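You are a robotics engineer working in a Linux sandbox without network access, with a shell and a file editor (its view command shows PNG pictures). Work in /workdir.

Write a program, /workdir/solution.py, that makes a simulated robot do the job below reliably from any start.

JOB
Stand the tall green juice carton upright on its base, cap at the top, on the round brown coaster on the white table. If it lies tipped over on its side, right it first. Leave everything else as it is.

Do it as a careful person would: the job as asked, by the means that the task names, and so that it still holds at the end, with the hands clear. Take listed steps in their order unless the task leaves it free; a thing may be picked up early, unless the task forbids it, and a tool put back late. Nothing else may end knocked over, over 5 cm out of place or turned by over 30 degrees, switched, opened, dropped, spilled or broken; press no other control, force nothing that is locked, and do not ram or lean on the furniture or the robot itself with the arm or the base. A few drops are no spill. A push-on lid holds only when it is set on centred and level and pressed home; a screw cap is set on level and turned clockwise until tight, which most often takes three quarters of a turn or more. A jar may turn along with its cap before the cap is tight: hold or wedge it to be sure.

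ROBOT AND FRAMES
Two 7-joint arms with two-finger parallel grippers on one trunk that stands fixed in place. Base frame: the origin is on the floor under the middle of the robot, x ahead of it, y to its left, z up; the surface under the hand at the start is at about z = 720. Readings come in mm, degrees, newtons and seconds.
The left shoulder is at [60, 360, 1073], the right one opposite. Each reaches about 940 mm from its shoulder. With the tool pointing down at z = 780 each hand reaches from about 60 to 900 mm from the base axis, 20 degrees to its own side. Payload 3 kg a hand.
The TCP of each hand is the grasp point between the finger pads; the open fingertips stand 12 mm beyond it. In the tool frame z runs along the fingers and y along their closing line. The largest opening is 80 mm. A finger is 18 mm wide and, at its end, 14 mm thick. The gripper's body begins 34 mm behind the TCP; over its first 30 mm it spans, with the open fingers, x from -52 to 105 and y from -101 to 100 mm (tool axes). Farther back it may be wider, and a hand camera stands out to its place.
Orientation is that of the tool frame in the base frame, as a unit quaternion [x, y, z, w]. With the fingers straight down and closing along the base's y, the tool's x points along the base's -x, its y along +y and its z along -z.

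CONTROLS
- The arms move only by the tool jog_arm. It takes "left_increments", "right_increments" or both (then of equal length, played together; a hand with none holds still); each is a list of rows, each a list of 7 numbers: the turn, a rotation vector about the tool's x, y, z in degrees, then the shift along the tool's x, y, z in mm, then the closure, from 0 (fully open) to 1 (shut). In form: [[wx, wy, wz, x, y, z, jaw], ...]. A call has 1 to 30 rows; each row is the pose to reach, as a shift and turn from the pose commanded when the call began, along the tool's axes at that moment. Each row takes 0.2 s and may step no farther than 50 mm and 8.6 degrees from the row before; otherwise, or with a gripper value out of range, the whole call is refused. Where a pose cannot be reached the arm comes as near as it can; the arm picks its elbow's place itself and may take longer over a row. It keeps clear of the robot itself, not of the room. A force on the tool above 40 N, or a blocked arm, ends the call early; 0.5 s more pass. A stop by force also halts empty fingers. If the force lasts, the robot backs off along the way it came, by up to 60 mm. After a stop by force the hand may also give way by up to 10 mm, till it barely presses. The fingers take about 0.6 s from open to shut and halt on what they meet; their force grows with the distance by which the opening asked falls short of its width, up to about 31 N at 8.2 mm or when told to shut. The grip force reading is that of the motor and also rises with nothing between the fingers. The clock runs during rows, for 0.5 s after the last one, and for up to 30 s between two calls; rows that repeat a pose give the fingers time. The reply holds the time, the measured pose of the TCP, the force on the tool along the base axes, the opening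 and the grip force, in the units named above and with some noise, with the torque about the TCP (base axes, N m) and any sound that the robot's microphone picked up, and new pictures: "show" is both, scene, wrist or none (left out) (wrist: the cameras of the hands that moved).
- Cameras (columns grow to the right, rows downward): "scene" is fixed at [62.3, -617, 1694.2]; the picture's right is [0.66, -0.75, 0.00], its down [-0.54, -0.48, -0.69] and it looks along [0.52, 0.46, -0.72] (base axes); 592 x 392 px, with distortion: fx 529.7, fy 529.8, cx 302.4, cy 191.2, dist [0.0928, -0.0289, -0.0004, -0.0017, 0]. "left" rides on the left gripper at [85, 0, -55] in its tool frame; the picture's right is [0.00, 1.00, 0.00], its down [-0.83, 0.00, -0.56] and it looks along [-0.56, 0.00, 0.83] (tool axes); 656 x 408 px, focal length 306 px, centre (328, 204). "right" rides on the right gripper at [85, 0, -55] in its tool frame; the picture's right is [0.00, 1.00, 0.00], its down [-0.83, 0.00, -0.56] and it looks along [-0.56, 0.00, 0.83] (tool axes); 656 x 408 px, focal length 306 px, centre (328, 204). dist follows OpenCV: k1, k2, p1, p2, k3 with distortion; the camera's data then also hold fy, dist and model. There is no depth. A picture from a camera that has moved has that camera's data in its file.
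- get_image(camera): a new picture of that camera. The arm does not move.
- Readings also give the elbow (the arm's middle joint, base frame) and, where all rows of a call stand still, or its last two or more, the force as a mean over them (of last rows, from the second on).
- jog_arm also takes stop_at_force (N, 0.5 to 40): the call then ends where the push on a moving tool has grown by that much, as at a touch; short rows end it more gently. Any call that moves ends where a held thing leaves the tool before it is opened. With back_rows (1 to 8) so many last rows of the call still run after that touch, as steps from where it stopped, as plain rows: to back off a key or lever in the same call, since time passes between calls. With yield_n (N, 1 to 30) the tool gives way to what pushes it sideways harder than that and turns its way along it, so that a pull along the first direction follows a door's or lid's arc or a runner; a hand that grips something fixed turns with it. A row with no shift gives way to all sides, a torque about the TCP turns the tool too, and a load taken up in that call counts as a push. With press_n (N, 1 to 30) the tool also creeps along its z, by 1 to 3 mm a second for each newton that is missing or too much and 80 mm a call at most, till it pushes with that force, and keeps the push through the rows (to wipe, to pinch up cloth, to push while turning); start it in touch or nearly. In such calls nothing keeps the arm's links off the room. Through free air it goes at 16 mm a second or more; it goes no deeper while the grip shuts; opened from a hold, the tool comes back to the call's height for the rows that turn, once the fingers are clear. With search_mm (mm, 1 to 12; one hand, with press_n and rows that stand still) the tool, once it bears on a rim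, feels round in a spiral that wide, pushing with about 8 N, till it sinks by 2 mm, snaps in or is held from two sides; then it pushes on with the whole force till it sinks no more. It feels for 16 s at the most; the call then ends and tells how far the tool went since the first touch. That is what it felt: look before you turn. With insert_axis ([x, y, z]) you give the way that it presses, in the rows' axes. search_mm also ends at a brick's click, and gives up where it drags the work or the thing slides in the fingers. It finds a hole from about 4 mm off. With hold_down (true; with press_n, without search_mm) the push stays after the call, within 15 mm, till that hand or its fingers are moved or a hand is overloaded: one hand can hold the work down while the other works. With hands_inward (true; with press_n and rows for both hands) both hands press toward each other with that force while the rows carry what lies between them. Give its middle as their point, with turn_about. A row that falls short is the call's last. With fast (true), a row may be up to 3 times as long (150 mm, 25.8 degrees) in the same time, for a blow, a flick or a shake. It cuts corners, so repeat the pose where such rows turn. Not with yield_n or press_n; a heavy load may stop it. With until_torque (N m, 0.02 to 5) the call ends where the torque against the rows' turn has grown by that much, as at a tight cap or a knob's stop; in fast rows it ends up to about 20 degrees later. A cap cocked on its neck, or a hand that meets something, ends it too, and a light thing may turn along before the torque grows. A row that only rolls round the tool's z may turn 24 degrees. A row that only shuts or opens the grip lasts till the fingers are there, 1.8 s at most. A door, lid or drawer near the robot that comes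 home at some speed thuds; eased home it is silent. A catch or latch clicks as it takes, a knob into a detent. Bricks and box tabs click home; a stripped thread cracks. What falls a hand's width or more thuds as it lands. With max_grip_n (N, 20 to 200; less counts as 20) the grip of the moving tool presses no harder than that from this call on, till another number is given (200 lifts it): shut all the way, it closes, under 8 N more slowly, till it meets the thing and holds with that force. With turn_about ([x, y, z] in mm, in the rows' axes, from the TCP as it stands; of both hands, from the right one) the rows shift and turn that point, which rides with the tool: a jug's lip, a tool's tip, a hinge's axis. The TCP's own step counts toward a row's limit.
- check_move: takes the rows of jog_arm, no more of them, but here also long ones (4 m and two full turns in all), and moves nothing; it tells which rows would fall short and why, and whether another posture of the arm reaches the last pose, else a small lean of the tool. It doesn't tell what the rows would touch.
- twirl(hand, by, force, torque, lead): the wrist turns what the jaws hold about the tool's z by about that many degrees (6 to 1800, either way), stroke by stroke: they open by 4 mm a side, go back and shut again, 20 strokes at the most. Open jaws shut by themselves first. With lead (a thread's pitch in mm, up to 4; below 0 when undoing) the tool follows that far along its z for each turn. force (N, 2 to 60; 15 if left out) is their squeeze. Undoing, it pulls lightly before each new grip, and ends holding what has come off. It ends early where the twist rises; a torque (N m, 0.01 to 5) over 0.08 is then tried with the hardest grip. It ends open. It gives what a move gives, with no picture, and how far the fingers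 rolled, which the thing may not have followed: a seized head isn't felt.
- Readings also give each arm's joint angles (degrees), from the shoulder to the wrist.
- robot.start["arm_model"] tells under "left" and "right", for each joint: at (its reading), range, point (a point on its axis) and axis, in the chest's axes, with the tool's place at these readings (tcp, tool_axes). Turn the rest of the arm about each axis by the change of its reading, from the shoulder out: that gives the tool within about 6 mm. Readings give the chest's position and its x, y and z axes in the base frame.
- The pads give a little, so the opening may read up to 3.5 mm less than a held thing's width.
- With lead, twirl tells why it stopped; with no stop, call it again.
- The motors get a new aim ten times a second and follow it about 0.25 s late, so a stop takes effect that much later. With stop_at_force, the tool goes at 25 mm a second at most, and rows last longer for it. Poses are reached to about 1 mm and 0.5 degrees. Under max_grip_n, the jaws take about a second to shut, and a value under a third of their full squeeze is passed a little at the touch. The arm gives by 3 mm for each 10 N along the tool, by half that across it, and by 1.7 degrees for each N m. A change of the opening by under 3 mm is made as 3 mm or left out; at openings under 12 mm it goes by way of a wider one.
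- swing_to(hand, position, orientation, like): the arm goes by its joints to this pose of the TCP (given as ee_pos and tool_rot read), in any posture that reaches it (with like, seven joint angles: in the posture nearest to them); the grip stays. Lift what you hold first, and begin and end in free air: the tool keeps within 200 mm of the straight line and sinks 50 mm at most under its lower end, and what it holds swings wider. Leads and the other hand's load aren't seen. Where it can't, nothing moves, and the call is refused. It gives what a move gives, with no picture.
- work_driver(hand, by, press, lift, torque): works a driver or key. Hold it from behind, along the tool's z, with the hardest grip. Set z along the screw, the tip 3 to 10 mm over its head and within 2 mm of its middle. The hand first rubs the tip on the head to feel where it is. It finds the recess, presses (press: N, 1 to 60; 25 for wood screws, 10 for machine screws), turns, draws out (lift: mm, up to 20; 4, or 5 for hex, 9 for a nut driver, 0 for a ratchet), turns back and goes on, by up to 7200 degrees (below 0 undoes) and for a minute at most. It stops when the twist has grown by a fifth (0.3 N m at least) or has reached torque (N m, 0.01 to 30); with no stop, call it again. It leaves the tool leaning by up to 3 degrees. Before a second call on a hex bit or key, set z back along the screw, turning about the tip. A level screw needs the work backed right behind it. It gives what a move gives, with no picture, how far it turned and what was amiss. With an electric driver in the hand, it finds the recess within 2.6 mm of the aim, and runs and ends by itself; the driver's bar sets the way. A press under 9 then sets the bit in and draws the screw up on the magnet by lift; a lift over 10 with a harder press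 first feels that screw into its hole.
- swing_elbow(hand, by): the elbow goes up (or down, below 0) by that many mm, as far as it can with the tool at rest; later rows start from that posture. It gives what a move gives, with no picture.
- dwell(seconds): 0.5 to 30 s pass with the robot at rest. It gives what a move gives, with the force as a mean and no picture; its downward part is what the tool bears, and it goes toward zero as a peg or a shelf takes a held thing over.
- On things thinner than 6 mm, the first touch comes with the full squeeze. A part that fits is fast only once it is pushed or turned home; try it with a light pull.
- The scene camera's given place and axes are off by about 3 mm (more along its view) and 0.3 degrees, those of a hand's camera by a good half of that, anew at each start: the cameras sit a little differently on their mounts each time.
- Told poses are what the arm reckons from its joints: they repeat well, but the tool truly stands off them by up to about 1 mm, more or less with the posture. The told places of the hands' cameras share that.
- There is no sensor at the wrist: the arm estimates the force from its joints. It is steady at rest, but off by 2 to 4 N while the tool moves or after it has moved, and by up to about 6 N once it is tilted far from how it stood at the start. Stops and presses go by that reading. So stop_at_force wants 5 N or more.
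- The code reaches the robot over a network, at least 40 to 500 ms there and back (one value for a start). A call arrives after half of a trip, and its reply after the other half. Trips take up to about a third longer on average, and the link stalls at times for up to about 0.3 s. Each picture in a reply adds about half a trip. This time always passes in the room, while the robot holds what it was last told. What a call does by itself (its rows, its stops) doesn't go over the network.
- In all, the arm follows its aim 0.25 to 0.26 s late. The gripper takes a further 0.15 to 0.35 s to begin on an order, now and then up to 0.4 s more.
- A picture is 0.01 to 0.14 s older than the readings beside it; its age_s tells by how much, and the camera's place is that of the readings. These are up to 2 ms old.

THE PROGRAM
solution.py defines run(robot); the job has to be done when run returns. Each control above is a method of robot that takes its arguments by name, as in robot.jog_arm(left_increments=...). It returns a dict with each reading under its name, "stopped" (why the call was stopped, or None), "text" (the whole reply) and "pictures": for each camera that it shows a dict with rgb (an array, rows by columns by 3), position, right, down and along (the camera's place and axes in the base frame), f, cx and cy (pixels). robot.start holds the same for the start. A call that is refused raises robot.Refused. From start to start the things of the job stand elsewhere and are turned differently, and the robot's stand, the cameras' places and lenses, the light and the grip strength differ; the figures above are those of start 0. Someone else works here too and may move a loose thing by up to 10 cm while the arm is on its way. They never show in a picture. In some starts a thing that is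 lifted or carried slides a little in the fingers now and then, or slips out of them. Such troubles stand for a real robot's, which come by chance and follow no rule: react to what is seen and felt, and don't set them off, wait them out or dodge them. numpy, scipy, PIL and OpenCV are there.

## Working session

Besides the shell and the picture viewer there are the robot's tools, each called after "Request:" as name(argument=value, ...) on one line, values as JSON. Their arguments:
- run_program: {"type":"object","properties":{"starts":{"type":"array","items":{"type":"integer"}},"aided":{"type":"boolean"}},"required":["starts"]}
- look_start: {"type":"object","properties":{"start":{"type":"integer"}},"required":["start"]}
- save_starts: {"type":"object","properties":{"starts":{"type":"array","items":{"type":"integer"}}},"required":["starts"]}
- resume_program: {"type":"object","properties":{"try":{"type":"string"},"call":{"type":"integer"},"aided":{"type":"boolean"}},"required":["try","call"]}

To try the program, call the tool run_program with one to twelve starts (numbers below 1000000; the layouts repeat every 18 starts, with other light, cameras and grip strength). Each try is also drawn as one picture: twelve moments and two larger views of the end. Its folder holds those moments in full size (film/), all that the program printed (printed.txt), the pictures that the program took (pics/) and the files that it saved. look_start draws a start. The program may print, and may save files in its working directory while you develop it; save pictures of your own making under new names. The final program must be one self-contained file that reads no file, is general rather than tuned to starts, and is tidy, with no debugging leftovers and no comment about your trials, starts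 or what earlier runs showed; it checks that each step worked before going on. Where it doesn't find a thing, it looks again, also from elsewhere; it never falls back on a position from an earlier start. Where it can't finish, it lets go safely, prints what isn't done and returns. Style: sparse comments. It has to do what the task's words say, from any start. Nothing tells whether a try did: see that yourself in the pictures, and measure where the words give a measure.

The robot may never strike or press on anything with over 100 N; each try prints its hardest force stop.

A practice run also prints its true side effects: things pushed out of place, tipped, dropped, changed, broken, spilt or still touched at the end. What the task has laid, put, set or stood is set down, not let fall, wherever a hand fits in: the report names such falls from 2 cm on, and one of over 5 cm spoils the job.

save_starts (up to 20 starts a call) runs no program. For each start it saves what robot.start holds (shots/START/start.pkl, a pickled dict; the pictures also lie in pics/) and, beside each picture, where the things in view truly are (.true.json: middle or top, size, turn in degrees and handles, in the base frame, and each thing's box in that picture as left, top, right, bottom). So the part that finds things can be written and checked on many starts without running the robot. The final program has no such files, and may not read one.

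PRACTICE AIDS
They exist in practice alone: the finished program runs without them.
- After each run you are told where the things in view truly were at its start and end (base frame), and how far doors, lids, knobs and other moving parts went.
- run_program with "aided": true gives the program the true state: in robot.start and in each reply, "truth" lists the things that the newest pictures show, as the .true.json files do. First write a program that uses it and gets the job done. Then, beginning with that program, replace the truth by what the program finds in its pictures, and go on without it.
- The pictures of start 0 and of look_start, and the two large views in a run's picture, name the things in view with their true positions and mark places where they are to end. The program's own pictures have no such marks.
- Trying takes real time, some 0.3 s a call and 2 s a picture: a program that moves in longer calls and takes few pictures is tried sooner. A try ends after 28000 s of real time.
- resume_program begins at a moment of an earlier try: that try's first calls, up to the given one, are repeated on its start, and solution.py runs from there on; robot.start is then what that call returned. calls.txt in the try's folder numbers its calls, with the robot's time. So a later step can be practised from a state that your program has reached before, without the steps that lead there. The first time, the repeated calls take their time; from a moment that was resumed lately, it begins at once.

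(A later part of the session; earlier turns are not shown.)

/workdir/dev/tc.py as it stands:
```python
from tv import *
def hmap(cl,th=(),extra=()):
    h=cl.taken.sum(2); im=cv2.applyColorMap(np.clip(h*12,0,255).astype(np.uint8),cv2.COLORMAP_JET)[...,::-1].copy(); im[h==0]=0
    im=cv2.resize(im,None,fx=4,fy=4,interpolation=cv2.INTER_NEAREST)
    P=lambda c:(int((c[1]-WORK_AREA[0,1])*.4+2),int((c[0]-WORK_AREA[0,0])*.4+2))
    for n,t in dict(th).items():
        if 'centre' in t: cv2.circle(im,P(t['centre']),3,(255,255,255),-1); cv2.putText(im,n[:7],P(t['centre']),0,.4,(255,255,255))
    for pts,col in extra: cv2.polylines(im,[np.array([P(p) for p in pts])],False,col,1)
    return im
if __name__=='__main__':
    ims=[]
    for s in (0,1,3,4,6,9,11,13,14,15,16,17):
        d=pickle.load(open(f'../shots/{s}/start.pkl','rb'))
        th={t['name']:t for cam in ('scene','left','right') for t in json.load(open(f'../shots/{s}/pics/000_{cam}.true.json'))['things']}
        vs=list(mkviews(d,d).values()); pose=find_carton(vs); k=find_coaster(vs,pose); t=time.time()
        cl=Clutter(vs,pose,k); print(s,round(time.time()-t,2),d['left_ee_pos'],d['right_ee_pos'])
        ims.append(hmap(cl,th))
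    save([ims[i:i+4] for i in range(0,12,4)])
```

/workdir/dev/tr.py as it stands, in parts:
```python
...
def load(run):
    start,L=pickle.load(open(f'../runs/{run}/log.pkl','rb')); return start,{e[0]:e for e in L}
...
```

```bash
cd /workdir/dev; cat p3_plan.py
```

```text
# ---------------------------------------------------------------- planning

CARRY_HEIGHT, SAFE_HEIGHT, TOPPLING_PITCH = 30.0, TABLE + 370, 75.0
LOOK_GAP, NEAR_GAP, RETREAT, WRIST_LENGTH = 140.0, 55.0, 95.0, 210.0
SHOULDER, REACH = (60.0, 360.0), 840.0
CAMERA_MOUNT = Pose(np.array([85.0, 0.0, -55.0]), rotation([0, -34, 0]))
HULL = np.array(list(product((-1, 1), (-1, 0, 1), np.linspace(-1, 1.05, 6)))) * [HALF_EDGE, HALF_EDGE, HALF_LENGTH]

TURNS = range(-270, 271, 15)
SCHEDULES = [(1, 1), (0.6, 1), (0, 1), (0.3, 0.6)]  # the shares of the turn done before and after standing up

Plan = namedtuple("Plan", "cost arm kind hold approach route path postures")


def hold_at(lean, depth, camera_end):
    """The tool in the carton's frame: over the +x side, at the balance point."""
    return Pose(np.array([depth, 0.0, 11.0]), frame(camera_end * UP, -rotation([0, -lean, 0])[:, 0]))


HOLDS = [(0.0, hold_at(10, 4, -1)), (0.5, hold_at(0, 3, -1)), (1.0, hold_at(0, 3, 1)), (1.0, hold_at(20, 9, -1))]


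def carried(states):
    """The carton's poses for states of x, y, the cap's heading, the pitch and the room beneath it."""
    x, y, heading, pitch, room = np.moveaxis(states, -1, 0)
    sin, cos = np.sin(np.radians(pitch)), np.cos(np.radians(pitch))
    axis = bearing(heading) * cos[..., None] + UP * sin[..., None]
    face = UP * cos[..., None] - bearing(heading) * sin[..., None]
    height = TABLE + room + HALF_LENGTH * np.abs(sin) + HALF_WIDTH * np.abs(cos)
    return Pose(np.stack([x, y, height], axis=-1), frame(face, axis))


def state_of(carton):
    pitch = np.degrees(np.arctan2(carton.R[2, 2], carton.R[2, 0]))
    return np.array([*carton.p[:2], heading_of(carton), pitch, lowest(carton) - TABLE])


def levelled(state, room):
    return np.r_[state[:3], 90.0 * (state[3] > 45), room]


def fallen(states):
    """Where the carton would land if it slipped: unless nearly upright, it topples capward."""
    x, y, heading, pitch, room = np.moveaxis(states, -1, 0)
    topples = pitch < TOPPLING_PITCH
    ahead = topples * (HALF_LENGTH * (1 - np.cos(np.radians(pitch))) + HALF_WIDTH * np.sin(np.radians(pitch)))
    landed = carried(np.stack([x, y, heading, 90.0 * ~topples, 0 * room], axis=-1))
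    return landed.shifted(ahead[..., None] * bearing(heading))


def free_sides(carton):
    """The carton's frame, turned so that +x is a side over which the hand can come."""
    turned = [Pose(carton.p, carton.R @ rotation(angle * UP)) for angle in (0, 90, 180, 270)]
    return turned if is_upright(carton) else [max(turned, key=lambda pose: pose.R[2, 0])]


def raised(pose):
    return pose.shifted(UP * max(0.0, SAFE_HEIGHT - pose.p[2]))


def crowding(room):
    """A cost for paths (first axis) whose steps (second axis) bring any part near an obstacle."""
    nearness = ramp(room.min(-1), 45, -5)
    return 12 * nearness.max(-1) ** 4 + 0.3 * (nearness ** 2).sum(-1)


def rehearse(arm, joints, paths, clutter=None):
    """The arm's postures along each path, and a cost for short reach, strain and tight places."""
    joints = np.tile(joints, (len(paths.p), 1))
    postures, misses = [], []
    for step in zip(paths.p.swapaxes(0, 1), paths.R.swapaxes(0, 1)):
        joints, miss = arm.kinematics.inverse(joints, Pose(*step), 5)
        postures.append(joints)
        misses.append(miss)
    postures, strain = np.stack(postures, 1), arm.kinematics.strain(np.stack(postures, 1))
    cost = np.maximum(np.max(misses, 0) - 2, 0) + strain.max(1) + strain.mean(1)
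    if clutter:
        spheres = arm.kinematics.spheres(postures)[..., FINGER_SPHERES:, :]
        cost += crowding(np.minimum(clutter.room(spheres[..., :3]), spheres[..., 2] - TABLE + 25) - spheres[..., 3])
    return postures, cost


def stations(routes, counts):
    legs = [np.linspace(routes[:, i], routes[:, i + 1], count + 1, axis=1)[:, 1:] for i, count in enumerate(counts)]
    return np.concatenate([routes[:, :1], *legs], axis=1)


def route_costs(routes, coaster, clutter):
    """Counts the time, the more where the carton passes near something or would fall on it if it slipped."""
    states = stations(routes, (8, 14, 9, 6))
    seconds = np.abs(np.diff(states, axis=1)).max(-1) / 25
    states = (states[:, 1:] + states[:, :-1]) / 2
    landed, pitch = fallen(states), states[..., 3]
    footprint, topples = landed.place(HULL[HULL[:, 0] < 0]), pitch < TOPPLING_PITCH
    beside = np.linalg.norm(footprint[..., :2] - coaster[:2], axis=-1).min(-1) - COASTER_RADIUS
    within = REACH - np.linalg.norm(np.abs(landed.p[..., :2]) - SHOULDER, axis=-1)
    room = np.minimum(clutter.room(footprint).min(-1), np.where(topples, np.minimum(beside, within), FAR))
    drop = ramp(room, 35, 0) * np.where(topples, 0.3 + pitch / 60, 0.2)
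    bump = 8 * ramp(clutter.room(carried(states).place(HULL)).min(-1), 45, 0) ** 2
    return (seconds * (0.06 + drop + bump)).sum(1)


def possible_routes(state, coaster, clutter):
    """For each turn, routes that shift the carton to a spot, stand it up there and bring it over the coaster."""
    def ring(middle, distances):
        return [middle[:2] + far * bearing(angle)[:2] for far, angle in product(distances, range(0, 360, 30))]

    def route(turn, spot, flat, rising):
        corners = (spot, 0, state[3]), (spot, flat, state[3]), (spot, rising, 90), (coaster[:2], 1, 90)
        return [state] + [(*place, state[2] + share * turn, pitch, CARRY_HEIGHT) for place, share, pitch in corners]

    spots = [state[:2]] + ring(state, (50, 100)) + ring(coaster, (110, 160, 210))
    schedules = SCHEDULES if state[3] < 90 else [(0.5, 1)]
    routes = np.array([[route(turn, spot, *shares) for spot, shares in product(spots, schedules)] for turn in TURNS])
    return routes, np.array([route_costs(row, coaster, clutter) for row in routes])


def plan_carry(arm, joints, hold, routes, costs, clutter):
    tools = carried(routes) @ hold
    reach = np.linalg.norm(tools.p - WRIST_LENGTH * tools.R[..., 2] - arm.kinematics.points[1], axis=-1).max(-1)
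    rows, columns = np.arange(len(TURNS))[:, None], np.argsort(costs + 3 * ramp(reach, 760, 840) ** 2)[:, :8]
    routes, costs = np.concatenate(routes[rows, columns]), np.concatenate(costs[rows, columns])
    states = stations(routes, (5, 9, 9, 4))
    tools = carried(np.concatenate([states, states[:, -1:] * [1, 1, 1, 1, 0]], axis=1)) @ hold
    clear = Pose(tools.p[:, -1:], tools.R[:, -1:]) @ Pose(-RETREAT * UP, np.eye(3))
    paths = Pose(*(np.concatenate(parts, axis=1) for parts in zip(tools, clear)))
    postures, effort = rehearse(arm, joints, paths, clutter)
    costs += effort
    return [Plan(costs[i], arm, None, hold, [], routes[i], listed((paths.p[i], paths.R[i])), postures[i])
            for i in np.argsort(costs)[:20:4]]


def plan_transfer(arms, carton, coaster, clutter, failures):
    """Plans for the whole job. Kinds of grasp that have failed cost more."""
    sides, grasps = free_sides(carton), []
    for kind in product(range(len(arms)), range(len(sides)), range(len(HOLDS))):
        arm, side, (cost, hold) = arms[kind[0]], sides[kind[1]], HOLDS[kind[2]]
        descent = [(side @ hold).shifted(gap * side.R[:, 0]) for gap in (LOOK_GAP, NEAR_GAP, 0.0)]
        start, end = (raised(pose) if is_upright(carton) else pose for pose in (arm.pose, descent[0]))
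        ways = [[start] + way + descent for way in ways_round(start, end, 9)]
        postures, efforts = rehearse(arm, arm.joints, stacked(map(stacked, ways)), clutter)
        grasps += [Plan(cost + effort + 2 * failures[kind], arm, kind, hold, way, None, None, joints)
                   for way, joints, effort in zip(ways, postures, efforts)]
    routes, plans = [possible_routes(levelled(state_of(side), CARRY_HEIGHT), coaster, clutter) for side in sides], []
    for grasp in sorted(grasps, key=lambda grasp: grasp.cost)[:8]:
        for plan in plan_carry(grasp.arm, grasp.postures[-1], grasp.hold, *routes[grasp.kind[1]], clutter):
            plans.append(grasp._replace(cost=grasp.cost + plan.cost, route=plan.route, path=plan.path,
                                        postures=np.vstack([grasp.postures, plan.postures])))
    return plans


def gap_between(spheres, others):
    apart = np.linalg.norm(spheres[..., None, :3] - others[:, :3], axis=-1)
    return (apart - spheres[..., None, 3] - others[:, 3]).min((-1, -2))


def viewpoint(target, angle, distance):
    """The tool's pose from which its camera looks down at the target."""
    place = target + distance * bearing(angle) + 430 * UP
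    return Pose(place, frame(bearing(angle), target + 80 * UP - place)) @ CAMERA_MOUNT.inverse()


class Lookouts:
    """Paths that bring an arm's camera to places round a target."""

    def __init__(self, arm, target, other):
        paths, sights, costs = [], [], []
        start = raised(arm.pose)
        for angle, distance in product(range(0, 360, 20), (240, 300, 360, 420)):
            end = viewpoint(target, angle, distance)
            rim = target + COASTER_RADIUS * bearing(angle + np.arange(-60, 61, 30))
            for way in ways_round(start, end, 8):
                paths.append([start] + way)
                sights.append(np.dstack([np.linspace((end @ CAMERA_MOUNT).p, rim, 20, axis=1), np.zeros((len(rim), 20))]))
                costs.append(abs(distance - 300) / 150 + np.linalg.norm(way[-1].p - start.p) / 800)
        postures, effort = rehearse(arm, arm.joints, stacked(map(stacked, paths)))
        spheres = arm.kinematics.spheres(postures)
        costs += effort + np.maximum(40 - gap_between(spheres, other.spheres()).min(1), 0) / 10
        easy = np.argsort(costs)[:40]
        self.other, self.paths = other, [paths[i] for i in easy]
        self.costs, self.sights, self.spheres = costs[easy], np.array(sights)[easy], spheres[easy, -1]

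    def best(self, postures):
        """Cost and path of the lookout that is clear of the other arm's postures and not hidden by the last two."""
        bodies = self.other.kinematics.spheres(postures)
        clear = np.min([gap_between(self.spheres, body) for body in bodies], axis=0)
        hidden = np.mean([ramp(gap_between(self.sights, body), 20, -10).mean(1) for body in bodies[-2:]], axis=0)
        costs = self.costs + np.maximum(70 - clear, 0) / 10 + 6 * hidden
        return costs.min(), self.paths[costs.argmin()]
```

```bash
cd /workdir/dev; cat p4_job.py; cat tail.py mk.sh sub.py
```

```text
# ---------------------------------------------------------------- motion

FREE, LOADED, CAREFUL, FEELING = (35.0, 7.5), (12.0, 5.0), (6.0, 2.0), (1.0, 1.0)
GRIP_FORCE = 20


class Setback(Exception):
    """A step did not work."""


class Arm:
    def __init__(self, robot, side):
        self.robot, self.side = robot, side
        self.kinematics = Kinematics(robot.start, side)
        self.jaw, self.grip_limit = 0.0, GRIP_FORCE
        self.symmetry, self.camera_offset = 0.0, np.zeros(3)
        self.read(robot.start)
        self.home, self.home_joints = raised(self.pose), self.joints

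    def read(self, reply):
        def reading(name):
            return np.array(reply[f"{self.side}_{name}"], float)

        self.pose = Pose(reading("ee_pos"), Rotation.from_quat(reading("tool_rot")).as_matrix())
        self.joints, self.force = reading("joint angles"), reading("wrist_force")
        self.width, self.squeeze = reading("gripper_width"), reading("grasp_force")

    def spheres(self):
        return self.kinematics.spheres(self.joints, self.width)

    def correct(self, view):
        """Moves the view to where the hand's camera truly sits: across the fingers, their symmetry tells."""
        if self.width > 78:
            self.symmetry = self.symmetry + finger_symmetry(view)
            shift = MIRROR_SHIFTS[self.symmetry.argmax()] if self.symmetry.any() else 0
            self.camera_offset[1] = -shift / 2 * view.project(self.pose.p)[1] / view.f
        view.origin += self.pose.R @ self.camera_offset

    def rows(self, poses):
        steps = self.pose.inverse() @ stacked(poses)
        rows = np.c_[rotation_vector(steps.R), steps.p, np.full(len(poses), self.jaw)]
        return {f"{self.side}_increments": rows.tolist()}

    def jog(self, poses, **options):
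        reply = self.robot.jog_arm(**self.rows(poses), **options)
        self.read(reply)
        return reply["stopped"]

    def can_reach(self, poses):
        return "fall short" not in self.robot.check_move(**self.rows(poses))["text"]

    def attempt(self, waypoints, pace, **options):
        """Moves through the waypoints and tells what kept the hand from the last one, if anything."""
        while waypoints:
            poses = [self.pose]
            for waypoint in waypoints:
                steps = int((poses[-1].gap(waypoint) / pace).max() + 0.9)
                poses += between(poses[-1], waypoint, steps) if steps else []
            now, waypoints = poses[1:31], poses[31:]
            stopped = now and self.jog(now, **options)
            if stopped or (now and (self.pose.gap(now[-1]) > (10, 5)).any()):
                return stopped or f"the {self.side} hand fell short"
        return None

    def follow(self, waypoints, pace, **options):
        trouble = self.attempt(waypoints, pace, **options)
        if trouble:
            raise Setback(trouble)

    def set_jaw(self, jaw):
        self.jaw = jaw
        self.jog([self.pose] * 4, max_grip_n=self.grip_limit)

    def grip(self):
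        """Shuts with the least force, and asks for more only if the gripper is weak."""
        self.set_jaw(1.0)
        if self.grips_carton() and self.squeeze < 0.9 * GRIP_FORCE:
            self.grip_limit = 1.15 * GRIP_FORCE
            self.set_jaw(1.0)

    def grips_carton(self):
        return self.jaw > 0 and -10 < self.width - 2 * HALF_EDGE < 8

    def back_off(self):
        clear = self.pose.shifted(-RETREAT * self.pose.R[:, 2])
        self.attempt([clear], LOADED)
        self.attempt([clear.shifted(60 * UP - 40 * clear.R[:, 2])], FREE)

    def go_to(self, pose):
        start = raised(self.pose)
        ways = [[start] + way for way in ways_round(start, pose, 10)]
        postures, costs = rehearse(self, self.joints, stacked(map(stacked, ways)))
        self.attempt(ways[np.argmin(costs + np.abs(postures[:, -1] - self.home_joints).max(1) / 30)], FREE)

    def go_home(self):
        self.go_to(self.home)
        if np.abs(self.joints - self.home_joints).max() > 35 and self.pose.p[2] > SAFE_HEIGHT - 30:
            orientation = Rotation.from_matrix(self.home.R).as_quat()
            with suppress(self.robot.Refused):
                self.read(self.robot.swing_to(hand=self.side, position=self.home.p.tolist(),
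                                              orientation=orientation.tolist(), like=self.home_joints.tolist()))


# ---------------------------------------------------------------- the job

ATTEMPTS, TOLERANCE, HOVER_HEIGHT = 14, 16.0, COASTER_HEIGHT + 14


class Job:
    def __init__(self, robot):
        self.robot = robot
        self.arms = [Arm(robot, "left"), Arm(robot, "right")]
        self.white = {name: white_of(picture["rgb"]) for name, picture in robot.start["pictures"].items()}
        self.views, self.carton, self.coaster, self.clutter = {}, None, None, None
        self.arm, self.hold, self.state = None, None, None
        self.regrips, self.failures = 0, Counter()

    def other(self, arm):
        return self.arms[arm is self.arms[0]]

    def look(self, show="wrist"):
        left, right = (arm.rows([arm.pose]) for arm in self.arms)
        reply = self.robot.jog_arm(**left, **right, show=show)
        for arm in self.arms:
            arm.read(reply)
        self.views = {}
        for name, picture in reply["pictures"].items():
            spheres = [arm.spheres()[:FINGER_SPHERES if arm.side == name else None] for arm in self.arms]
            self.views[name] = View(picture, self.white[name], np.vstack(spheres), 7.0 if name == "scene" else 1.5)
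        for arm in self.arms:
            arm.correct(self.views[arm.side])
        return list(self.views.values())

    def survey(self):
        """Finds carton and coaster, from further viewpoints if need be."""
        middle = np.r_[WORK_AREA.mean(0), TABLE]
        viewpoints = [(arm, middle + [ahead, side * aside, 0])
                      for ahead, aside in ((0, 50), (170, 130), (-170, 130), (50, 380))
                      for arm, side in zip(self.arms, (1, -1))]
        carton = coaster = None
        for arm, target in [(None, None)] + viewpoints:
            if arm:
                other = self.other(arm)
                arm.attempt(Lookouts(arm, target, other).best(other.joints[None])[1], FREE)
            views = self.look("both")
            carton = find_carton(views, self.carton) or carton
            found = find_coaster(views, carton)
            coaster = coaster if found is None else found
            if carton and coaster is None and self.covers_coaster(carton):
                coaster = self.coaster
            if carton and coaster is not None:
                self.carton, self.coaster = carton, coaster
                return
        raise Setback("the carton is not found" if carton is None else "the coaster is not found")

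    def covers_coaster(self, carton):
        if self.coaster is None or is_upright(carton):
            return False
        return (np.abs(carton.inverse().place(self.coaster[None])) < [60, 60, HALF_LENGTH]).all()

    def is_done(self):
        base = self.carton.p - HALF_LENGTH * self.carton.R[:, 2]
        return self.carton.R[2, 2] > np.cos(np.radians(5)) and np.linalg.norm(base[:2] - self.coaster[:2]) < TOLERANCE

    def map_clutter(self):
        """Adds a look from either side to the last one."""
        views, middle = list(self.views.values()), np.r_[(self.carton.p + self.coaster)[:2] / 2, TABLE]
        for arm, angle in zip(self.arms, (105, -105)):
            arm.go_to(viewpoint(middle, angle, 320))
        self.survey()
        self.clutter = Clutter(views + list(self.views.values()), self.carton, self.coaster)

    def choose(self, plans):
        """The easiest plan that the arm confirms, with the other hand placed to watch it."""
        lookouts = {arm: Lookouts(self.other(arm), self.coaster, arm) for arm in {plan.arm for plan in plans}}
        options = [(plan, *lookouts[plan.arm].best(plan.postures)) for plan in plans]
        for plan, _, lookout in sorted(options, key=lambda option: option[0].cost + option[1])[:15]:
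            self.other(plan.arm).attempt(lookout, FREE)
            if plan.arm.can_reach(plan.approach + plan.path[:-3:2] + plan.path[-3:]):
                return plan
        raise Setback("the carton or the coaster is out of reach")

    def confirm(self, carton):
        if carton is None or (carton.gap(self.carton) > (25, 12)).any():
            raise Setback("the carton is not where it was")
        self.carton = carton

    def reach_round(self, plan):
        """Brings the open fingers round the carton, with two looks on the way."""
        arm = self.arm = plan.arm
        self.carton = plan.approach[-1] @ plan.hold.inverse()
        arm.follow(plan.approach[:-2], FREE)
        self.confirm(resting_fit(self.look(), self.carton))
        arm.follow([(self.carton @ plan.hold).shifted(NEAR_GAP * self.carton.R[:, 0])], LOADED, stop_at_force=12)
        self.look()
        self.confirm(best_fit([self.views[arm.side]], [self.carton], KNOWN, least=8))
        grasp = self.carton @ plan.hold
        arm.attempt([grasp.shifted(NEAR_GAP * self.carton.R[:, 0]), grasp], CAREFUL, stop_at_force=10)
        if arm.pose.gap(grasp)[0] > 7:
            raise Setback("the fingers do not get round the carton")

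    def pick_up(self, plan):
        """Grips and lifts, and gives the hold as it was at first. A lying carton shows the camera's depth error."""
        arm, resting = self.arm, self.carton
        self.hold, self.state = plan.hold, np.r_[resting.p[:2], plan.route[0, 2:]]
        arm.grip()
        self.check_hold()
        error = 0.0 if is_upright(resting) else np.clip((resting.p - self.carton.p) @ arm.pose.R[:, 2], -6, 6)
        arm.camera_offset[2] += error
        self.hold = self.carton.shifted(error * arm.pose.R[:, 2]).inverse() @ arm.pose
        arm.follow([arm.pose.shifted(CARRY_HEIGHT * UP)], CAREFUL)
        return self.hold

    def check_hold(self):
        """Sees where the coaster is and how the carton now sits in the fingers; tells whether the latter showed."""
        views, tool = self.look(), self.arm.pose
        if not self.arm.grips_carton():
            raise Setback("the carton is not in the fingers")
        guesses = [(tool @ self.hold.inverse()).shifted(-slide * UP) for slide in (0, 14, 28)]
        guesses += [tool @ Pose(np.zeros(3), rotation([0, pivot, 0])) @ self.hold.inverse() for pivot in (-12, 12)]
        carton = best_fit(views, guesses, held_spread(guesses[0]))
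        if carton:
            seen, midplane = carton.inverse() @ tool, np.array([1, 0, 1])
            self.hold = Pose(seen.p * midplane, frame(seen.R[:, 0] * midplane, seen.R[:, 2] * midplane))
        self.carton = tool @ self.hold.inverse()
        coaster = find_coaster(views, self.carton)
        self.coaster = self.coaster if coaster is None else coaster
        return carton is not None

    def check_slide(self, first_hold, seen):
        """A carton that has slid far in the fingers, or down to the table, needs a new grip."""
        outward, _, along = self.hold.p - first_hold.p
        pivot, pitch, allowed = self.hold.gap(first_hold)[1], self.state[3], 8 + 2 * self.regrips
        shifted = outward > allowed + 8 * (pitch > 45) or along > 50 or (pitch == 0 and pivot > allowed)
        grounded = self.arm.force[2] > -3 and (not seen or lowest(self.carton) < TABLE + 12)
        if shifted or grounded:
            self.regrips += 1
            raise Setback("the carton has slid in the fingers")

    def path(self, start, end):
        return listed(carried(np.linspace(start, end, 5)) @ self.hold)

    def carry(self, plan, first_hold):
        """Takes the carton to just over the coaster in short legs, with a look after each."""
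        corners, corrections, stops = list(plan.route[1:]), 0, 0
        for _ in range(80):
            seen = self.check_hold()
            self.check_slide(first_hold, seen)
            if np.linalg.norm(self.coaster[:2] - plan.route[-1, :2]) > 15:
                routes = possible_routes(self.state, self.coaster, self.clutter)
                plan = self.choose(plan_carry(self.arm, self.arm.joints, self.hold, *routes, self.clutter))
                corners, corrections = list(plan.route[1:]), 0
                continue
            while corners and np.abs(corners[0] - self.state).max() < 1:
                corners.pop(0)
            if corners:
                shift = 50 if self.state[3] > 0 else 80
                legs = np.ceil(np.abs((corners[0] - self.state) / [shift, shift, 70, 31, 50]).max())
                state, pace = self.state + (corners[0] - self.state) / legs, LOADED
            else:
                state, pace = np.r_[self.coaster[:2], self.state[2], 90, HOVER_HEIGHT], CAREFUL
                corrections += 1
                if corrections > 4 or (seen and (self.carton.gap(carried(state)) < (4, 1.5)).all()):
                    return
            trouble = self.arm.attempt(self.path(self.state, state), pace, stop_at_force=8)
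            if trouble is None:
                self.state = state
            elif (stops := stops + 1) > 3:
                raise Setback(trouble)
        raise Setback("the carton does not get to the coaster")

    def lower(self):
        """Lowers the carton until something takes its weight."""
        arm = self.arm
        load, room = arm.force[2], lowest(arm.pose @ self.hold.inverse()) - TABLE
        arm.attempt([arm.pose.shifted(-(room + 10) * UP)], FEELING, stop_at_force=8)
        for _ in range(6):
            if arm.force[2] > min(load + 6, -2) or not arm.grips_carton():
                break
            arm.jog([arm.pose.shifted(-0.8 * UP)])

    def set_down(self):
        self.lower()
        self.check_hold()
        if lowest(self.carton) > self.coaster[2] + 8:
            raise Setback("the carton does not come to rest on the coaster")
        self.arm.set_jaw(0.0)
        self.arm.back_off()
        self.arm = None

    def let_go(self):
        """Puts down what is held, lying or standing, and takes the hand away."""
        arm = self.arm
        if arm is None:
            return
        arm.set_jaw(arm.jaw)
        if arm.grips_carton():
            state = state_of(arm.pose @ self.hold.inverse())
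            level = levelled(state, max(state[4], HOVER_HEIGHT))
            if abs(level[3] - state[3]) > 3:
                arm.attempt(self.path(state, level), LOADED)
        if arm.grips_carton():
            self.lower()
        if arm.width > 50:
            arm.set_jaw(0.0)
        arm.back_off()
        arm.set_jaw(0.0)
        arm.go_home()
        self.arm = None

    def transfer(self):
        self.map_clutter()
        plan = self.choose(plan_transfer(self.arms, self.carton, self.coaster, self.clutter, self.failures))
        self.failures[plan.kind] += 1
        self.reach_round(plan)
        self.failures.clear()
        self.carry(plan, self.pick_up(plan))
        self.set_down()


def run(robot):
    job = Job(robot)
    for attempts_left in range(ATTEMPTS, -1, -1):
        try:
            job.survey()
            if job.is_done():
                print("The carton stands on the coaster.")
                return
            if attempts_left:
                job.transfer()
        except (Setback, robot.Refused) as trouble:
            print(f"Setback: {trouble}")
            job.let_go()
    print("Not done: the carton does not stand on the coaster.")


# ---- development recorder
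import pickle, time, traceback
_run, _LOG, _TH, _MAPS, _PLANS = run, [], {}, [], []
_TXT = open('txt.txt', 'w')
np.set_printoptions(suppress=True, precision=1, linewidth=250)
def out(*a): print(*a, file=_TXT, flush=True)
def _truth():
    if 'juice carton' not in _TH or 'lid' not in _TH: return None
    c = np.array(_TH['juice carton']['centre']); a = unit(np.array(_TH['lid']['centre']) - c)
    return c - 5.5 * a, a
def _err(pose):
    t = _truth()
    if t is None or pose is None: return ''
    return f'ERR {pose.p - t[0]} {np.degrees(np.arccos(np.clip(pose.R[:, 2] @ t[1], -1, 1))):.1f} true {t[0]} {(100*t[1]).round()}'
class _Robot:
    def __init__(s, r): s.r, s.start, s.Refused, s.n = r, r.start, r.Refused, 0; s.note(r.start)
    def note(s, r):
        for t in r.get('truth', []):
            if 'centre' in t:
                if t['name'] in _TH and t['name'] == 'coaster' and np.linalg.norm(np.subtract(t['centre'], _TH[t['name']]['centre'])) > 4: out('  !! MOVED', t['name'], _TH[t['name']]['centre'], t['centre'])
                _TH[t['name']] = t
    def __getattr__(s, name):
        def call(**kw):
            r = getattr(s.r, name)(**kw); s.n += 1; s.note(r)
            if name == 'check_move': out(f'  #{s.n} check:', r['text'][:200].replace('\n', ' ')); return r
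            if 'show' not in kw:
                side = kw.get('hand') or ('left' if 'left_increments' in kw else 'right')
                out(f"  #{s.n} t{r['time_s']:.0f} {side[0]} {name[:5]}{len(kw.get(side + '_increments', []))}", np.round(r[side + '_ee_pos']), 'q', np.round(r[side + '_joint angles']).astype(int), 'w', r[side + '_gripper_width'], r[side + '_grasp_force'], 'F', r[side + '_wrist_force'], (r['stopped'] or '')[:90], *[l for l in r['text'].split('\n') if 'sound' in l or 'hear' in l])
            else: s.last = r
            return r
        return call
def _wrap(name, after):
    f = getattr(Job, name)
    def g(self, *a, **k):
        res = f(self, *a, **k); after(self, res); return res
    setattr(Job, name, g)
def _keep(j, tag, pose): _LOG.append((tag, j.robot.last, pose and tuple(pose), dict(_TH), [a.camera_offset.copy() for a in j.arms]))
_fc, _fits, _last = fit_carton, [], None
def fit_carton(*a):
    f = _fc(*a); _fits.append(f); return f
_bf = best_fit
def best_fit(*a, **k):
    global _last
    _fits.clear(); p = _bf(*a, **k)
    _last = next((f for f in _fits if f.pose is p), None) or (None, 'NONE', [f[1:] for f in _fits])
    return p
def _hold(h): return f'd{h.p[0]:.1f} s{h.p[2]:.1f} lean{np.degrees(np.arctan2(-h.R[2, 2], -h.R[0, 2])):.1f}'
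_wrap('look', lambda j, r: _keep(j, j.robot.n, None))
_wrap('survey', lambda j, r: out('SURVEY', j.carton.p, (100 * j.carton.R[:, 2]).round(), _last and _last[1:], _err(j.carton), 'coaster', j.coaster[:2], _TH.get('coaster', {}).get('centre')))
_wrap('choose', lambda j, p: out('PLAN', p.arm.side, _hold(p.hold), 'cam', p.hold.R[2, 0].round(), 'cost %.1f' % p.cost, p.route[1, :2], 'head', p.route[:, 2].round()))
_wrap('map_clutter', lambda j, r: _MAPS.append((j.robot.n, np.packbits(j.clutter.taken), j.clutter.taken.shape)))
_wrap('choose', lambda j, p: _PLANS.append((j.robot.n, p.route, tuple(p.hold), j.coaster)))
_wrap('confirm', lambda j, r: out('TRACK', j.carton.p, 'roll', j.carton.R[:2, 0] * 57.3, _last[1:], 'off', j.arm.camera_offset, _err(j.carton)))
_wrap('check_hold', lambda j, r: out('HOLD', j.state.round(), _hold(j.hold), _last and _last[1:], r, j.coaster[:2], _err(j.carton)))
def run(robot):
    r = _Robot(robot)
    try:
        _run(r)
    except Exception:
        traceback.print_exc(); out(traceback.format_exc())
    finally:
        pickle.dump((robot.start, _LOG), open('log.pkl', 'wb')); pickle.dump((_MAPS, _PLANS, [t for e in _LOG[:12] for t in e[1].get('truth', [])]), open('maps.pkl', 'wb'))

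_FORCE = None
_cs, _forced = Job.check_slide, []
def _check_slide(j, first, seen):
    _cs(j, first, seen)
    d = np.linalg.norm(j.state[:2] - j.coaster[:2])
    if _FORCE and not _forced and eval(_FORCE):
        _forced.append(1); raise Setback('forced for practice')
Job.check_slide = _check_slide
cd /workdir/dev
cat p1_geometry.py p2_vision.py p3_plan.py p4_job.py > ../solution.py
[ "$1" = final ] || cat tail.py >> ../solution.py
python3 -m py_compile ../solution.py; rm -rf ../__pycache__
def sub(f,*pairs):
    s=open(f).read()
    for a,b in pairs:
        if isinstance(a,tuple): a=s[s.index(a[0]):s.index(a[1]) if a[1] else None]
        assert a in s,a
        s=s.replace(a,b)
    open(f,'w').write(s)
```

```bash
cd /workdir; ls runs | tail -12; cut -c1-230 runs/012_start14/txt.txt | head -70
```

```text
011_start16
011_start2
011_start30
011_start8
012_start1
012_start12
012_start14
012_start17
012_start2
012_start5
012_start8
012_start9
SURVEY [ 760.1 -118.9  754.7] [   1. -100.   -1.] (94, 33) ERR [0.1 0.6 0.7] 0.7 true [ 760.  -119.5  754. ] [   0. -100.    0.] coaster [ 672. -180.] [671.0, -180.0, 723.0]
  #2 t6 l jog_a13 [ 657.   70. 1108.] q [ 18  16   7  93   5  66 -52] w 79.9 0.1 F [-1.7, -0.6, -1.8] 
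  #3 t9 r jog_a11 [ 657. -370. 1108.] q [  6   6  -9 106  10  67 -82] w 79.9 0.1 F [-2.1, 0.3, -0.7] 
SURVEY [ 760.4 -118.1  755.2] [   1. -100.   -2.] (79, 25) ERR [0.4 1.4 1.2] 1.1 true [ 760.  -119.5  754. ] [   0. -100.    0.] coaster [ 672. -178.] [671.0, -180.0, 723.0]
  #5 t22 l jog_a8 [ 626.   84. 1120.] q [ 16   9   8 102  10  63 -60] w 79.9 0.0 F [-1.9, 0.1, -1.1] 
  #6 check: every row is in reach
PLAN right d3.0 s11.0 lean0.0 cam 1.0 cost 11.2 [ 767.3 -123. ] head [-90. -90. -54. -18.  30.]
  #7 t24 r jog_a9 [ 761. -131.  900.] q [ 18  45  -1  77   2  58 -74] w 79.9 0.1 F [-2.8, -1.2, 1.1] 
TRACK [ 760.3 -118.9  754.2] roll [ 0. -0.] (66, 1) off [0.  0.6 0. ] ERR [0.3 0.6 0.2] 0.1 true [ 760.  -119.5  754. ] [   0. -100.    0.]
  #9 t30 r jog_a8 [ 761. -130.  812.] q [ 20  52  -2  77   3  50 -74] w 79.9 0.0 F [-2.5, -1.3, 1.4] 
TRACK [ 759.5 -118.9  754.7] roll [ 0. -0.] (27, 0) off [0.  0.6 0. ] ERR [-0.5  0.6  0.7] 0.0 true [ 760.  -119.5  754. ] [   0. -100.    0.]
  #11 t34 r jog_a11 [ 759. -129.  758.] q [ 20  58  -2  75   2  46 -73] w 79.9 0.0 F [-1.2, 0.0, 1.3] 
  #12 t36 r jog_a4 [ 759. -130.  758.] q [ 20  58  -2  75   2  46 -73] w 65.7 20.3 F [-1.0, 0.4, 1.2] 
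HOLD [ 760. -119.  -90.    0.   30.] d2.4 s11.0 lean-0.3 (28, 0) True [ 672. -178.] ERR [0.1 1.  1.8] 0.3 true [ 759.  -119.5  754. ] [   0. -100.    0.]
  #14 t39 r jog_a5 [ 760. -130.  788.] q [ 20  55  -2  77   2  48 -73] w 65.7 20.6 F [0.2, -1.9, -9.2] 
HOLD [ 760. -119.  -90.    0.   30.] d3.1 s11.0 lean-0.6 (28, 1) True [ 672. -178.] ERR [-0.5  1.4  0.6] 0.5 true [ 760.  -120.5  784. ] [   0. -100.    0.]
  #16 t42 r jog_a5 [ 767. -134.  786.] q [ 20  57  -2  74   2  50 -73] w 65.7 19.9 F [-0.5, -0.8, -9.9] 
HOLD [ 767. -123.  -90.    0.   30.] d2.8 s10.9 lean-0.7 (30, 4) True [ 672. -178.] ERR [0.3 0.9 0.8] 0.2 true [ 767.  -123.5  783. ] [   1. -100.    0.]
  #18 t46 r jog_a8 [ 773. -134.  787.] q [  15   57    4   72   -4   50 -100] w 65.7 20.1 F [-0.3, 0.4, -9.4] stopped in row 8 (right hand): the force on the tool changed by as much as was asked; the 
HOLD [ 767. -123.  -90.    0.   30.] d8.6 s10.8 lean-0.4 (50, 0) True [ 670. -178.] ERR [0.1 1.  0.3] 0.2 true [ 767.3 -125.2  778. ] [ 50. -87.   0.]
  #20 t51 r jog_a14 [ 774. -133.  794.] q [  14   57    6   72   -6   51 -105] w 65.7 20.0 F [-2.3, -1.7, -7.6] 
HOLD [ 767. -123.  -54.    0.   30.] d8.3 s10.9 lean-0.5 (33, 0) True [ 670. -180.] ERR [-0.3  0.4  0.9] 0.1 true [ 767.8 -123.6  784. ] [ 59. -81.   0.]
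  #22 t55 r jog_a8 [ 772. -126.  847.] q [ 33  48 -14  87 -30  38 -91] w 65.7 19.7 F [-0.4, -0.1, -9.7] 
HOLD [ 767. -123.  -42.   30.   30.] d8.3 s10.9 lean-0.5 ('NONE', [(11, 9), (1, 17), (2, 26), (8, 14), (10, 0)]) False [ 672. -178.] ERR [-0.9  1.   2.5] 15.4 true [ 768.1 -123.4  832.1] [ 52. -47.  71.]
  #24 t58 r jog_a8 [ 766. -123.  876.] q [ 57  51 -41  96 -66  24 -56] w 65.7 19.5 F [-3.2, 0.1, -9.1] 
HOLD [ 767. -123.  -30.   60.   30.] d7.2 s9.5 lean15.8 (21, 6) True [ 672. -178.] ERR [-0.4 -0.1  6.2] 3.2 true [ 770.1 -124.5  859.6] [ 16. -10.  98.]
  #26 t63 r jog_a12 [ 761. -121.  871.] q [ 70  64 -58  97 -94  16 -20] w 65.7 19.8 F [-1.9, 0.0, -9.0] 
HOLD [ 767. -123.  -18.   90.   30.] d8.7 s15.9 lean17.9 (21, 4) True [ 672. -178.] ERR [ 0.2  0.3 -0.6] 1.2 true [ 769.3 -124.1  855.5] [ -5.   2. 100.]
  #28 t68 r jog_a9 [ 711. -152.  877.] q [  68   47  -49  113 -163   31   25] w 65.7 19.9 F [-1.9, 0.9, -8.1] 
HOLD [ 720. -150.    6.   90.   30.] d8.7 s13.8 lean19.0 (37, 1) True [ 672. -178.] ERR [ 0.5 -0.4  1.6] 0.2 true [ 719.1 -150.   861.5] [ -3.  -1. 100.]
  #30 t70 r jog_a9 [ 709. -152.  875.] q [  49   36  -30  114 -164   34    8] w 65.7 20.1 F [-2.8, 0.1, -10.7] 
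HOLD [ 720. -150.    6.   90.   30.] d8.9 s13.6 lean19.0 (38, 1) True [ 672. -178.] ERR [0.7 0.7 1.4] 0.0 true [ 717.  -152.   859.5] [  0.   0. 100.]
  #32 t72 r jog_a9 [ 708. -154.  875.] q [  43   34  -24  115 -164   36    4] w 65.7 20.1 F [-2.1, -1.0, -9.8] 
HOLD [ 720. -150.    6.   90.   30.] d9.0 s13.8 lean19.0 (38, 1) True [ 672. -178.] ERR [0.7 0.1 1.7] 0.1 true [ 716.  -153.   859.5] [  0.   0. 100.]
  #34 t75 r jog_a9 [ 707. -153.  875.] q [  27   31   -8  116 -164   38   -5] w 65.7 19.6 F [-0.9, -0.6, -9.8] 
  #35 t76 r jog_a4 [ 707. -154.  875.] q [  27   31   -8  116 -164   38   -5] w 65.7 20.0 F [-1.5, -0.2, -10.2] 
  #36 t83 r jog_a30 [ 707. -153.  852.] q [  26   34   -6  115 -164   40   -5] w 65.7 19.9 F [-2.3, 0.3, -6.9] stopped in row 28 (right hand): the force on the tool changed by as much as was asked; the
  #37 t84 r jog_a1 [ 707. -153.  852.] q [  26   34   -6  115 -164   40   -5] w 65.7 19.8 F [-3.0, 0.8, -5.5] 
  #38 t84 r jog_a1 [ 707. -154.  852.] q [  26   34   -6  115 -164   40   -5] w 65.7 19.9 F [-2.7, 0.7, -2.0] 
  #39 t87 r jog_a4 [ 707. -154.  852.] q [  26   34   -6  115 -164   40   -5] w 79.7 0.1 F [-2.5, 1.3, 2.5]  heard: thud
  #40 t89 r jog_a8 [ 618. -166.  882.] q [  28   20   -6  135 -162   46   -6] w 79.7 0.1 F [-1.7, 0.9, 0.6] 
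  #41 t91 r jog_a3 [ 581. -172.  956.] q [  28    4   -6  142 -159   39  -12] w 79.7 0.0 F [-0.9, 2.0, 1.9] 
  #42 t92 r jog_a4 [ 581. -172.  956.] q [  28    5   -6  142 -159   39  -11] w 79.7 0.0 F [-1.7, 1.6, 1.9] 
  #43 t99 r jog_a30 [ 488. -326. 1091.] q [ 15 -16  -8 131  -6  74 -16] w 79.7 0.1 F [-1.0, -1.5, 0.2] 
  #44 t100 r jog_a4 [ 474. -350. 1090.] q [ 10 -25  -8 141  -4  64   4] w 79.7 0.1 F [-0.9, -1.1, 1.1] 
SURVEY [ 854.6 -115.8  754.8] [96. 27. -1.] (50, 26) ERR [-1.   1.6  0.8] 0.6 true [ 855.7 -117.4  754. ] [96. 26.  0.] coaster [ 672. -178.] [671.0, -180.0, 723.0]
  #46 t105 l jog_a10 [ 705.   74. 1108.] q [ 18  25   6  80   4  70 -53] w 79.9 0.1 F [-1.9, 1.9, -1.7] 
  #47 t108 r jog_a10 [ 704. -367. 1108.] q [ 10  15 -15  94  13  70 -84] w 79.7 0.2 F [0.1, -1.0, -1.1] 
SURVEY [ 856.5 -117.   755.3] [97. 26. -1.] (89, 32) ERR [0.8 0.5 1.3] 0.5 true [ 855.7 -117.4  754. ] [96. 26.  0.] coaster [ 672. -178.] [671.0, -180.0, 723.0]
  #49 t121 l jog_a8 [ 728.  140. 1128.] q [  6  27  10  74  12  78 -87] w 79.9 0.0 F [-3.3, -0.2, -0.3] 
  #50 check: right hand would fall short: row 9, 10, 11, 12, 13, 14, 15 (row 9: the arm is stretched; short by 39.0 mm and 13.0 degrees; another posture of the arm reaches the last pose)
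  #51 t124 l jog_a12 [ 718.   83. 1119.] q [ 12  29  11  72   6  77 -80] w 79.9 0.1 F [-2.0, -0.4, 1.1] 
  #52 check: right hand would fall short: row 9, 10, 11, 12, 13, 14, 15 (row 9: the arm is stretched; short by 39.0 mm and 13.0 degrees; another posture of the arm reaches the last pose)
  #53 t127 l jog_a12 [ 718.   84. 1120.] q [ 12  29  11  72   6  77 -80] w 79.9 0.0 F [-1.2, 1.3, -2.8] 
  #54 check: right hand would fall short: row 9, 10, 11, 12, 13, 14, 15 (row 9: the arm is stretched; short by 39.0 mm and 13.0 degrees; another posture of the arm reaches the last pose)
  #55 t130 l jog_a12 [ 729.  140. 1127.] q [  6  27  11  74  11  78 -87] w 79.9 0.0 F [-1.6, 1.7, -1.9] 
  #56 check: right hand would fall short: row 9, 10, 11, 12, 13, 14, 15 (row 9: the arm is stretched; short by 39.0 mm and 13.0 degrees; another posture of the arm reaches the last pose)
  #57 t134 l jog_a12 [ 727.  141. 1126.] q [  5  27  12  75  11  77 -86] w 79.9 0.0 F [-2.1, 1.5, -2.2] 
  #58 check: right hand would fall short: row 9, 10, 11, 12, 13, 14, 15, 16, 17, 18, 19, 20, 21, 22 (row 9: the arm is stretched; short by 20.0 mm and 3.0 degrees; another posture of the arm reaches the last pose)
  #59 t137 l jog_a12 [ 718.   83. 1120.] q [ 11  30  12  71   6  77 -80] w 79.9 0.0 F [-3.5, 1.2, -0.8] 
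  #60 check: right hand would fall short: row 9, 10, 11, 12, 13, 14, 30 (row 9: the arm is stretched; short by 39.0 mm and 13.0 degrees; no clear posture reaches the last pose from here; it does with the tool turn
  #61 t140 l jog_a12 [ 729.  140. 1127.] q [  7  27   9  75  12  77 -87] w 79.9 0.1 F [-0.3, -0.2, -0.7] 
  #62 check: right hand would fall short: row 9, 10, 11, 12, 13, 14 (row 9: the arm is stretched; short by 20.0 mm and 3.0 degrees; another posture of the arm reaches the last pose)
  #63 t143 l jog_a12 [ 728.  140. 1126.] q [  7  27  10  74  12  78 -87] w 79.9 0.0 F [-0.8, -0.3, -1.6] 
  #64 check: right hand would fall short: row 9, 10, 11, 12, 13, 14, 15, 16, 25, 26, 27, 30 (row 9: the arm is stretched; short by 20.0 mm and 3.0 degrees; no clear posture reaches the last pose from here; it does
  #65 t147 l jog_a12 [ 728.  140. 1127.] q [  6  27  10  74  12  78 -87] w 79.9 0.1 F [-0.8, 2.0, -1.8] 
  #66 check: right hand would fall short: row 8, 9, 10, 11, 12, 13, 14, 15, 16, 17, 18, 19, 20, 21, 22 (row 8: the arm is stretched; short by 21.0 mm and 4.0 degrees; another posture of the arm reaches the last po
  #67 t150 l jog_a12 [ 728.  141. 1128.] q [  6  27  11  74  12  78 -87] w 79.9 0.0 F [-1.6, 0.7, -1.7] 
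  #68 check: right hand would fall short: row 8, 9, 10, 11, 12, 13, 14, 15, 16, 17, 18, 19, 20, 21, 22, 28, 29, 30 (row 8: the arm is stretched; short by 21.0 mm and 4.0 degrees; no clear posture reaches the last 
  #69 t153 l jog_a12 [ 728.  140. 1127.] q [  6  28  11  74  11  78 -87] w 79.9 0.1 F [-0.5, 1.4, -2.0] 
```

```bash
cd /workdir/dev; cat tmap.py te.py tk.py tp.py; python3 -c "
import pickle
s=pickle.load(open('../shots/0/start.pkl','rb'))
print(s['arm_model']['right'])"
```

```text
from tc import *
ims=[]
for f in sorted(sum((glob.glob(f'../runs/{a}*/maps.pkl') for a in sys.argv[1:]),[])):
    maps,plans,th=pickle.load(open(f,'rb')); name=f.split('/')[2][1:].replace('_start','_')
    T=[np.array(t['centre']) for t in th if t['name']=='tumbler' and t['centre'][1]>-100]
    for n,bits,shape in maps:
        cl=Clutter.__new__(Clutter); cl.taken=np.unpackbits(bits)[:np.prod(shape)].reshape(shape)>0; cl.distance=ndimage.distance_transform_edt(~cl.taken)*10.
        ex=[]; miss=gap=-1
        if T:
            ring=np.concatenate([T[0]+bearing(np.arange(90,271,15)+45)*rad+UP*z for rad,z in((39,46),(36,0))]); miss=cl.room(ring).max()
            ex.append((T[0]+bearing(np.arange(0,361,20))*39,(255,255,255)))
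        P=[p for p in plans if p[0]>=n][:1]
        for _,route,hold,k in P:
            st=stations(route[None],(8,14,9,6)); c=carried(st); tool=c@Pose(*hold)
            ex+=[(c.place(np.array([[0,0,z]]))[0,:,0],col) for z,col in((-111,(255,255,255)),(122,(0,255,0)))]+[(fallen(st).place(np.array([[0,0,122.]]))[0,:,0],(255,80,80)),(k+bearing(np.arange(0,361,20))*50,(200,140,60)),((tool.p-250*tool.R[...,2])[0],(255,0,255))]
            if T:
                H=c.place(HULL)[0].reshape(-1,3); gap=np.hypot(np.maximum(np.linalg.norm(H[:,:2]-T[0][:2],axis=1)-39,0),np.maximum(H[:,2]-812,0)).min()
        print(f'{name}:{n} miss {miss:.0f} gap {gap:.0f}',end='; ')
        im=hmap(cl,{},ex); cv2.putText(im,f'{name}:{n}',(5,12),0,.45,(255,255,0)); ims.append(im)
while len(ims)%4: ims.append(ims[0]*0)
save([ims[i:i+4] for i in range(0,min(12,len(ims)),4)])
# clutter evaluation
from tc import *
from multiprocessing import Pool
cases=pickle.load(open('/tmp/cases.pkl','rb'))
def ev(c):
    name,d,r,pose,k,th=c; pose=Pose(*pose)
    vs=list(mkviews(d,r).values()); cl=Clutter(vs,pose,k)
    T=[np.array(t['centre']) for t in th if t['name']=='tumbler' and t['centre'][1]>-100]
    S=[np.array(t['centre']) for t in th if 'bendy' in t['name']]
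    if not T: return name,None,None,None
    T=T[0]; ring=np.concatenate([T+bearing(np.arange(90,271,15)+45)*rad+UP*z for rad,z in((39,46),(36,0))])
    miss=cl.room(ring).max()
    g=table_grid(10.,0); h=cl.taken.sum(2)*10
    zone=(g[...,0]>470)&(g[...,0]<T[0]+70)&(g[...,1]>T[1]-335)&(g[...,1]<T[1]+80)&(np.linalg.norm(g[...,:2]-T[:2],axis=-1)>65)
    st=(np.abs(g[...,0]-T[0]-10)<100)&(np.abs(g[...,1]-T[1]+377)<25)
    im=hmap(cl,{},[(T+bearing(np.arange(0,361,20))*39,(255,255,255))]); cv2.putText(im,name,(5,12),0,.45,(255,255,0))
    return name,miss,(int((h[zone]>0).sum()),int((h[zone]>30).sum()),int(np.percentile(h[st],90))),im
if __name__=='__main__':
    R=[r for r in Pool(4).map(ev,cases) if r[1] is not None]
    print(' '.join(f'{r[0]}={r[1]:.0f}/{r[2][0]}/{r[2][1]}/{r[2][2]}' for r in R))
    m=np.array([r[1] for r in R]); f=np.array([r[2] for r in R]); print('miss',np.percentile(m,[50,90,100]),'false',f.mean(0),f.max(0))
    W=sorted(R,key=lambda r:-r[1])[:8]+sorted(R,key=lambda r:-r[2][0])[:4]
    save([[r[3] for r in W[i:i+4]] for i in range(0,12,4)])
# cache of surveys for clutter tests
from tv import *
import os
cases=[]
def add(name,d,r,th,offs=None):
    V=mkviews(d,r)
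    if offs:
        for s,o in zip(('left','right'),offs): V[s].origin+=Rotation.from_quat(r[s+'_tool_rot']).as_matrix()@(o if np.ndim(o) else [0,o,0])
    vs=list(V.values()); pose=find_carton(vs); k=find_coaster(vs,pose)
    if pose is None or k is None: print(name,'none'); return
    cases.append((name,d,r,tuple(pose),k,th))
for s in range(18):
    d=pickle.load(open(f'../shots/{s}/start.pkl','rb'))
    th=[t for cam in ('scene','left','right') for t in json.load(open(f'../shots/{s}/pics/000_{cam}.true.json'))['things']]
    add(f's{s}',d,d,th)
for f in sorted(glob.glob('../runs/009*/log.pkl')+glob.glob('../runs/01*/log.pkl')):
    d,L=pickle.load(open(f,'rb')); ss=[e for e in L if 'scene' in e[1]['pictures']]
    th=[t for e in L[:12] for t in e[1].get('truth',[])]
    for e in ss[:-1][:4]: add(f.split('/')[2][1:].replace('_start','_')+f':{e[0]}',d,e[1],e[1].get('truth',[])+th,e[4])
pickle.dump(cases,open('/tmp/cases.pkl','wb')); print(len(cases))
from tc import *
class Fake:
    def __init__(s,d): s.start=d
ims=[]
for s in map(int,sys.argv[1:]):
    d=pickle.load(open(f'../shots/{s}/start.pkl','rb'))
    th={t['name']:t for cam in ('scene','left','right') for t in json.load(open(f'../shots/{s}/pics/000_{cam}.true.json'))['things']}
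    vs=list(mkviews(d,d).values()); pose=find_carton(vs); k=find_coaster(vs,pose); t=time.time()
    arms=[Arm(Fake(d),x) for x in('left','right')]
    cl=Clutter(vs,pose,k); plans=plan_transfer(arms,pose,k,cl,Counter())
    lo={a:Lookouts(arms[a is arms[0]],k,a) for a in {p.arm for p in plans}}
    p,c,w=min([(p,*lo[p.arm].best(p.postures)) for p in plans],key=lambda o:o[0].cost+o[1]); L=lo[p.arm]; i=[x is w for x in L.paths].index(True)
    hid=[round(ramp(gap_between(L.sights[i],b),20,-10).mean(),2) for b in p.arm.kinematics.spheres(p.postures[-2:])]
    cam=(w[-1]@CAMERA_MOUNT).p-k
    print(s,'%.1fs'%(time.time()-t),pose.p[:2].round(),k[:2],p.arm.side[0],[i for i,h in enumerate(HOLDS) if h[1] is p.hold],'cost %.1f+%.1f'%(p.cost,c),'spot',(p.route[1,:2]-k[:2]).round(),'head',p.route[2:,2].round(),'rc %.1f'%route_costs(p.route[None],k,cl)[0],'q6 %.0f q4 %.0f'%(p.postures[:,5].min(),p.postures[:,3].min()),'watch %.0f %.0f'%(np.degrees(np.arctan2(cam[1],cam[0])),np.hypot(*cam[:2])),np.array(hid)*100)
    c=carried(stations(p.route[None],(8,14,9,6)))
    ims.append(hmap(cl,{n:th[n] for n in('coaster','tumbler') if n in th},[(c.place(np.array([[0,0,z]]))[0,:,0],col) for z,col in((-109,(255,255,255)),(128,(0,255,0)))]+[(fallen(stations(p.route[None],(8,14,9,6)))[0:1][0][0]*0+fallen(stations(p.route[None],(8,14,9,6))).place(np.array([[0,0,122.]]))[0,:,0],(255,80,80)),(k+bearing(np.arange(0,361,20))*50,(200,140,60))]+[([x.p-250*x.R[:,2] for x in p.path],(255,0,255)),([x.p for x in w],(255,255,0))]))
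while len(ims)%4: ims.append(ims[0]*0)
save([ims[i:i+4] for i in range(0,min(12,len(ims)),4)])
{'at': [5.66, -3.78, 2.98, 121.93, 0.24, 61.81, 8.57], 'range': [[-164.0, 164.0], [-99.0, 99.0], [-164.0, 164.0], [6.0, 174.0], [-164.0, 164.0], [-33.0, 179.0], [-209.0, 119.0]], 'point': [[60.0, -360.0, 0.0], [60.0, -360.0, 0.0], [39.3, -362.1, 315.3], [120.7, -349.7, 320.7], [493.9, -293.3, 212.3], [493.9, -293.3, 212.3], [581.0, -280.2, 105.3]], 'axis': [[0.0, 0.0, 1.0], [-0.0987, 0.9951, 0.0], [-0.0655, -0.0065, 0.9978], [-0.1502, 0.9886, -0.0034], [0.8719, 0.1309, -0.4719], [-0.1483, 0.989, 0.0003], [0.0006, 0.0004, -1.0]], 'slides': [False, False, False, False, False, False, False], 'tcp': [581.1, -280.2, 5.3], 'tool_axes': [[-1.0, 0.0007, -0.0006], [0.0007, 1.0, 0.0004], [0.0006, 0.0004, -1.0]]}
```

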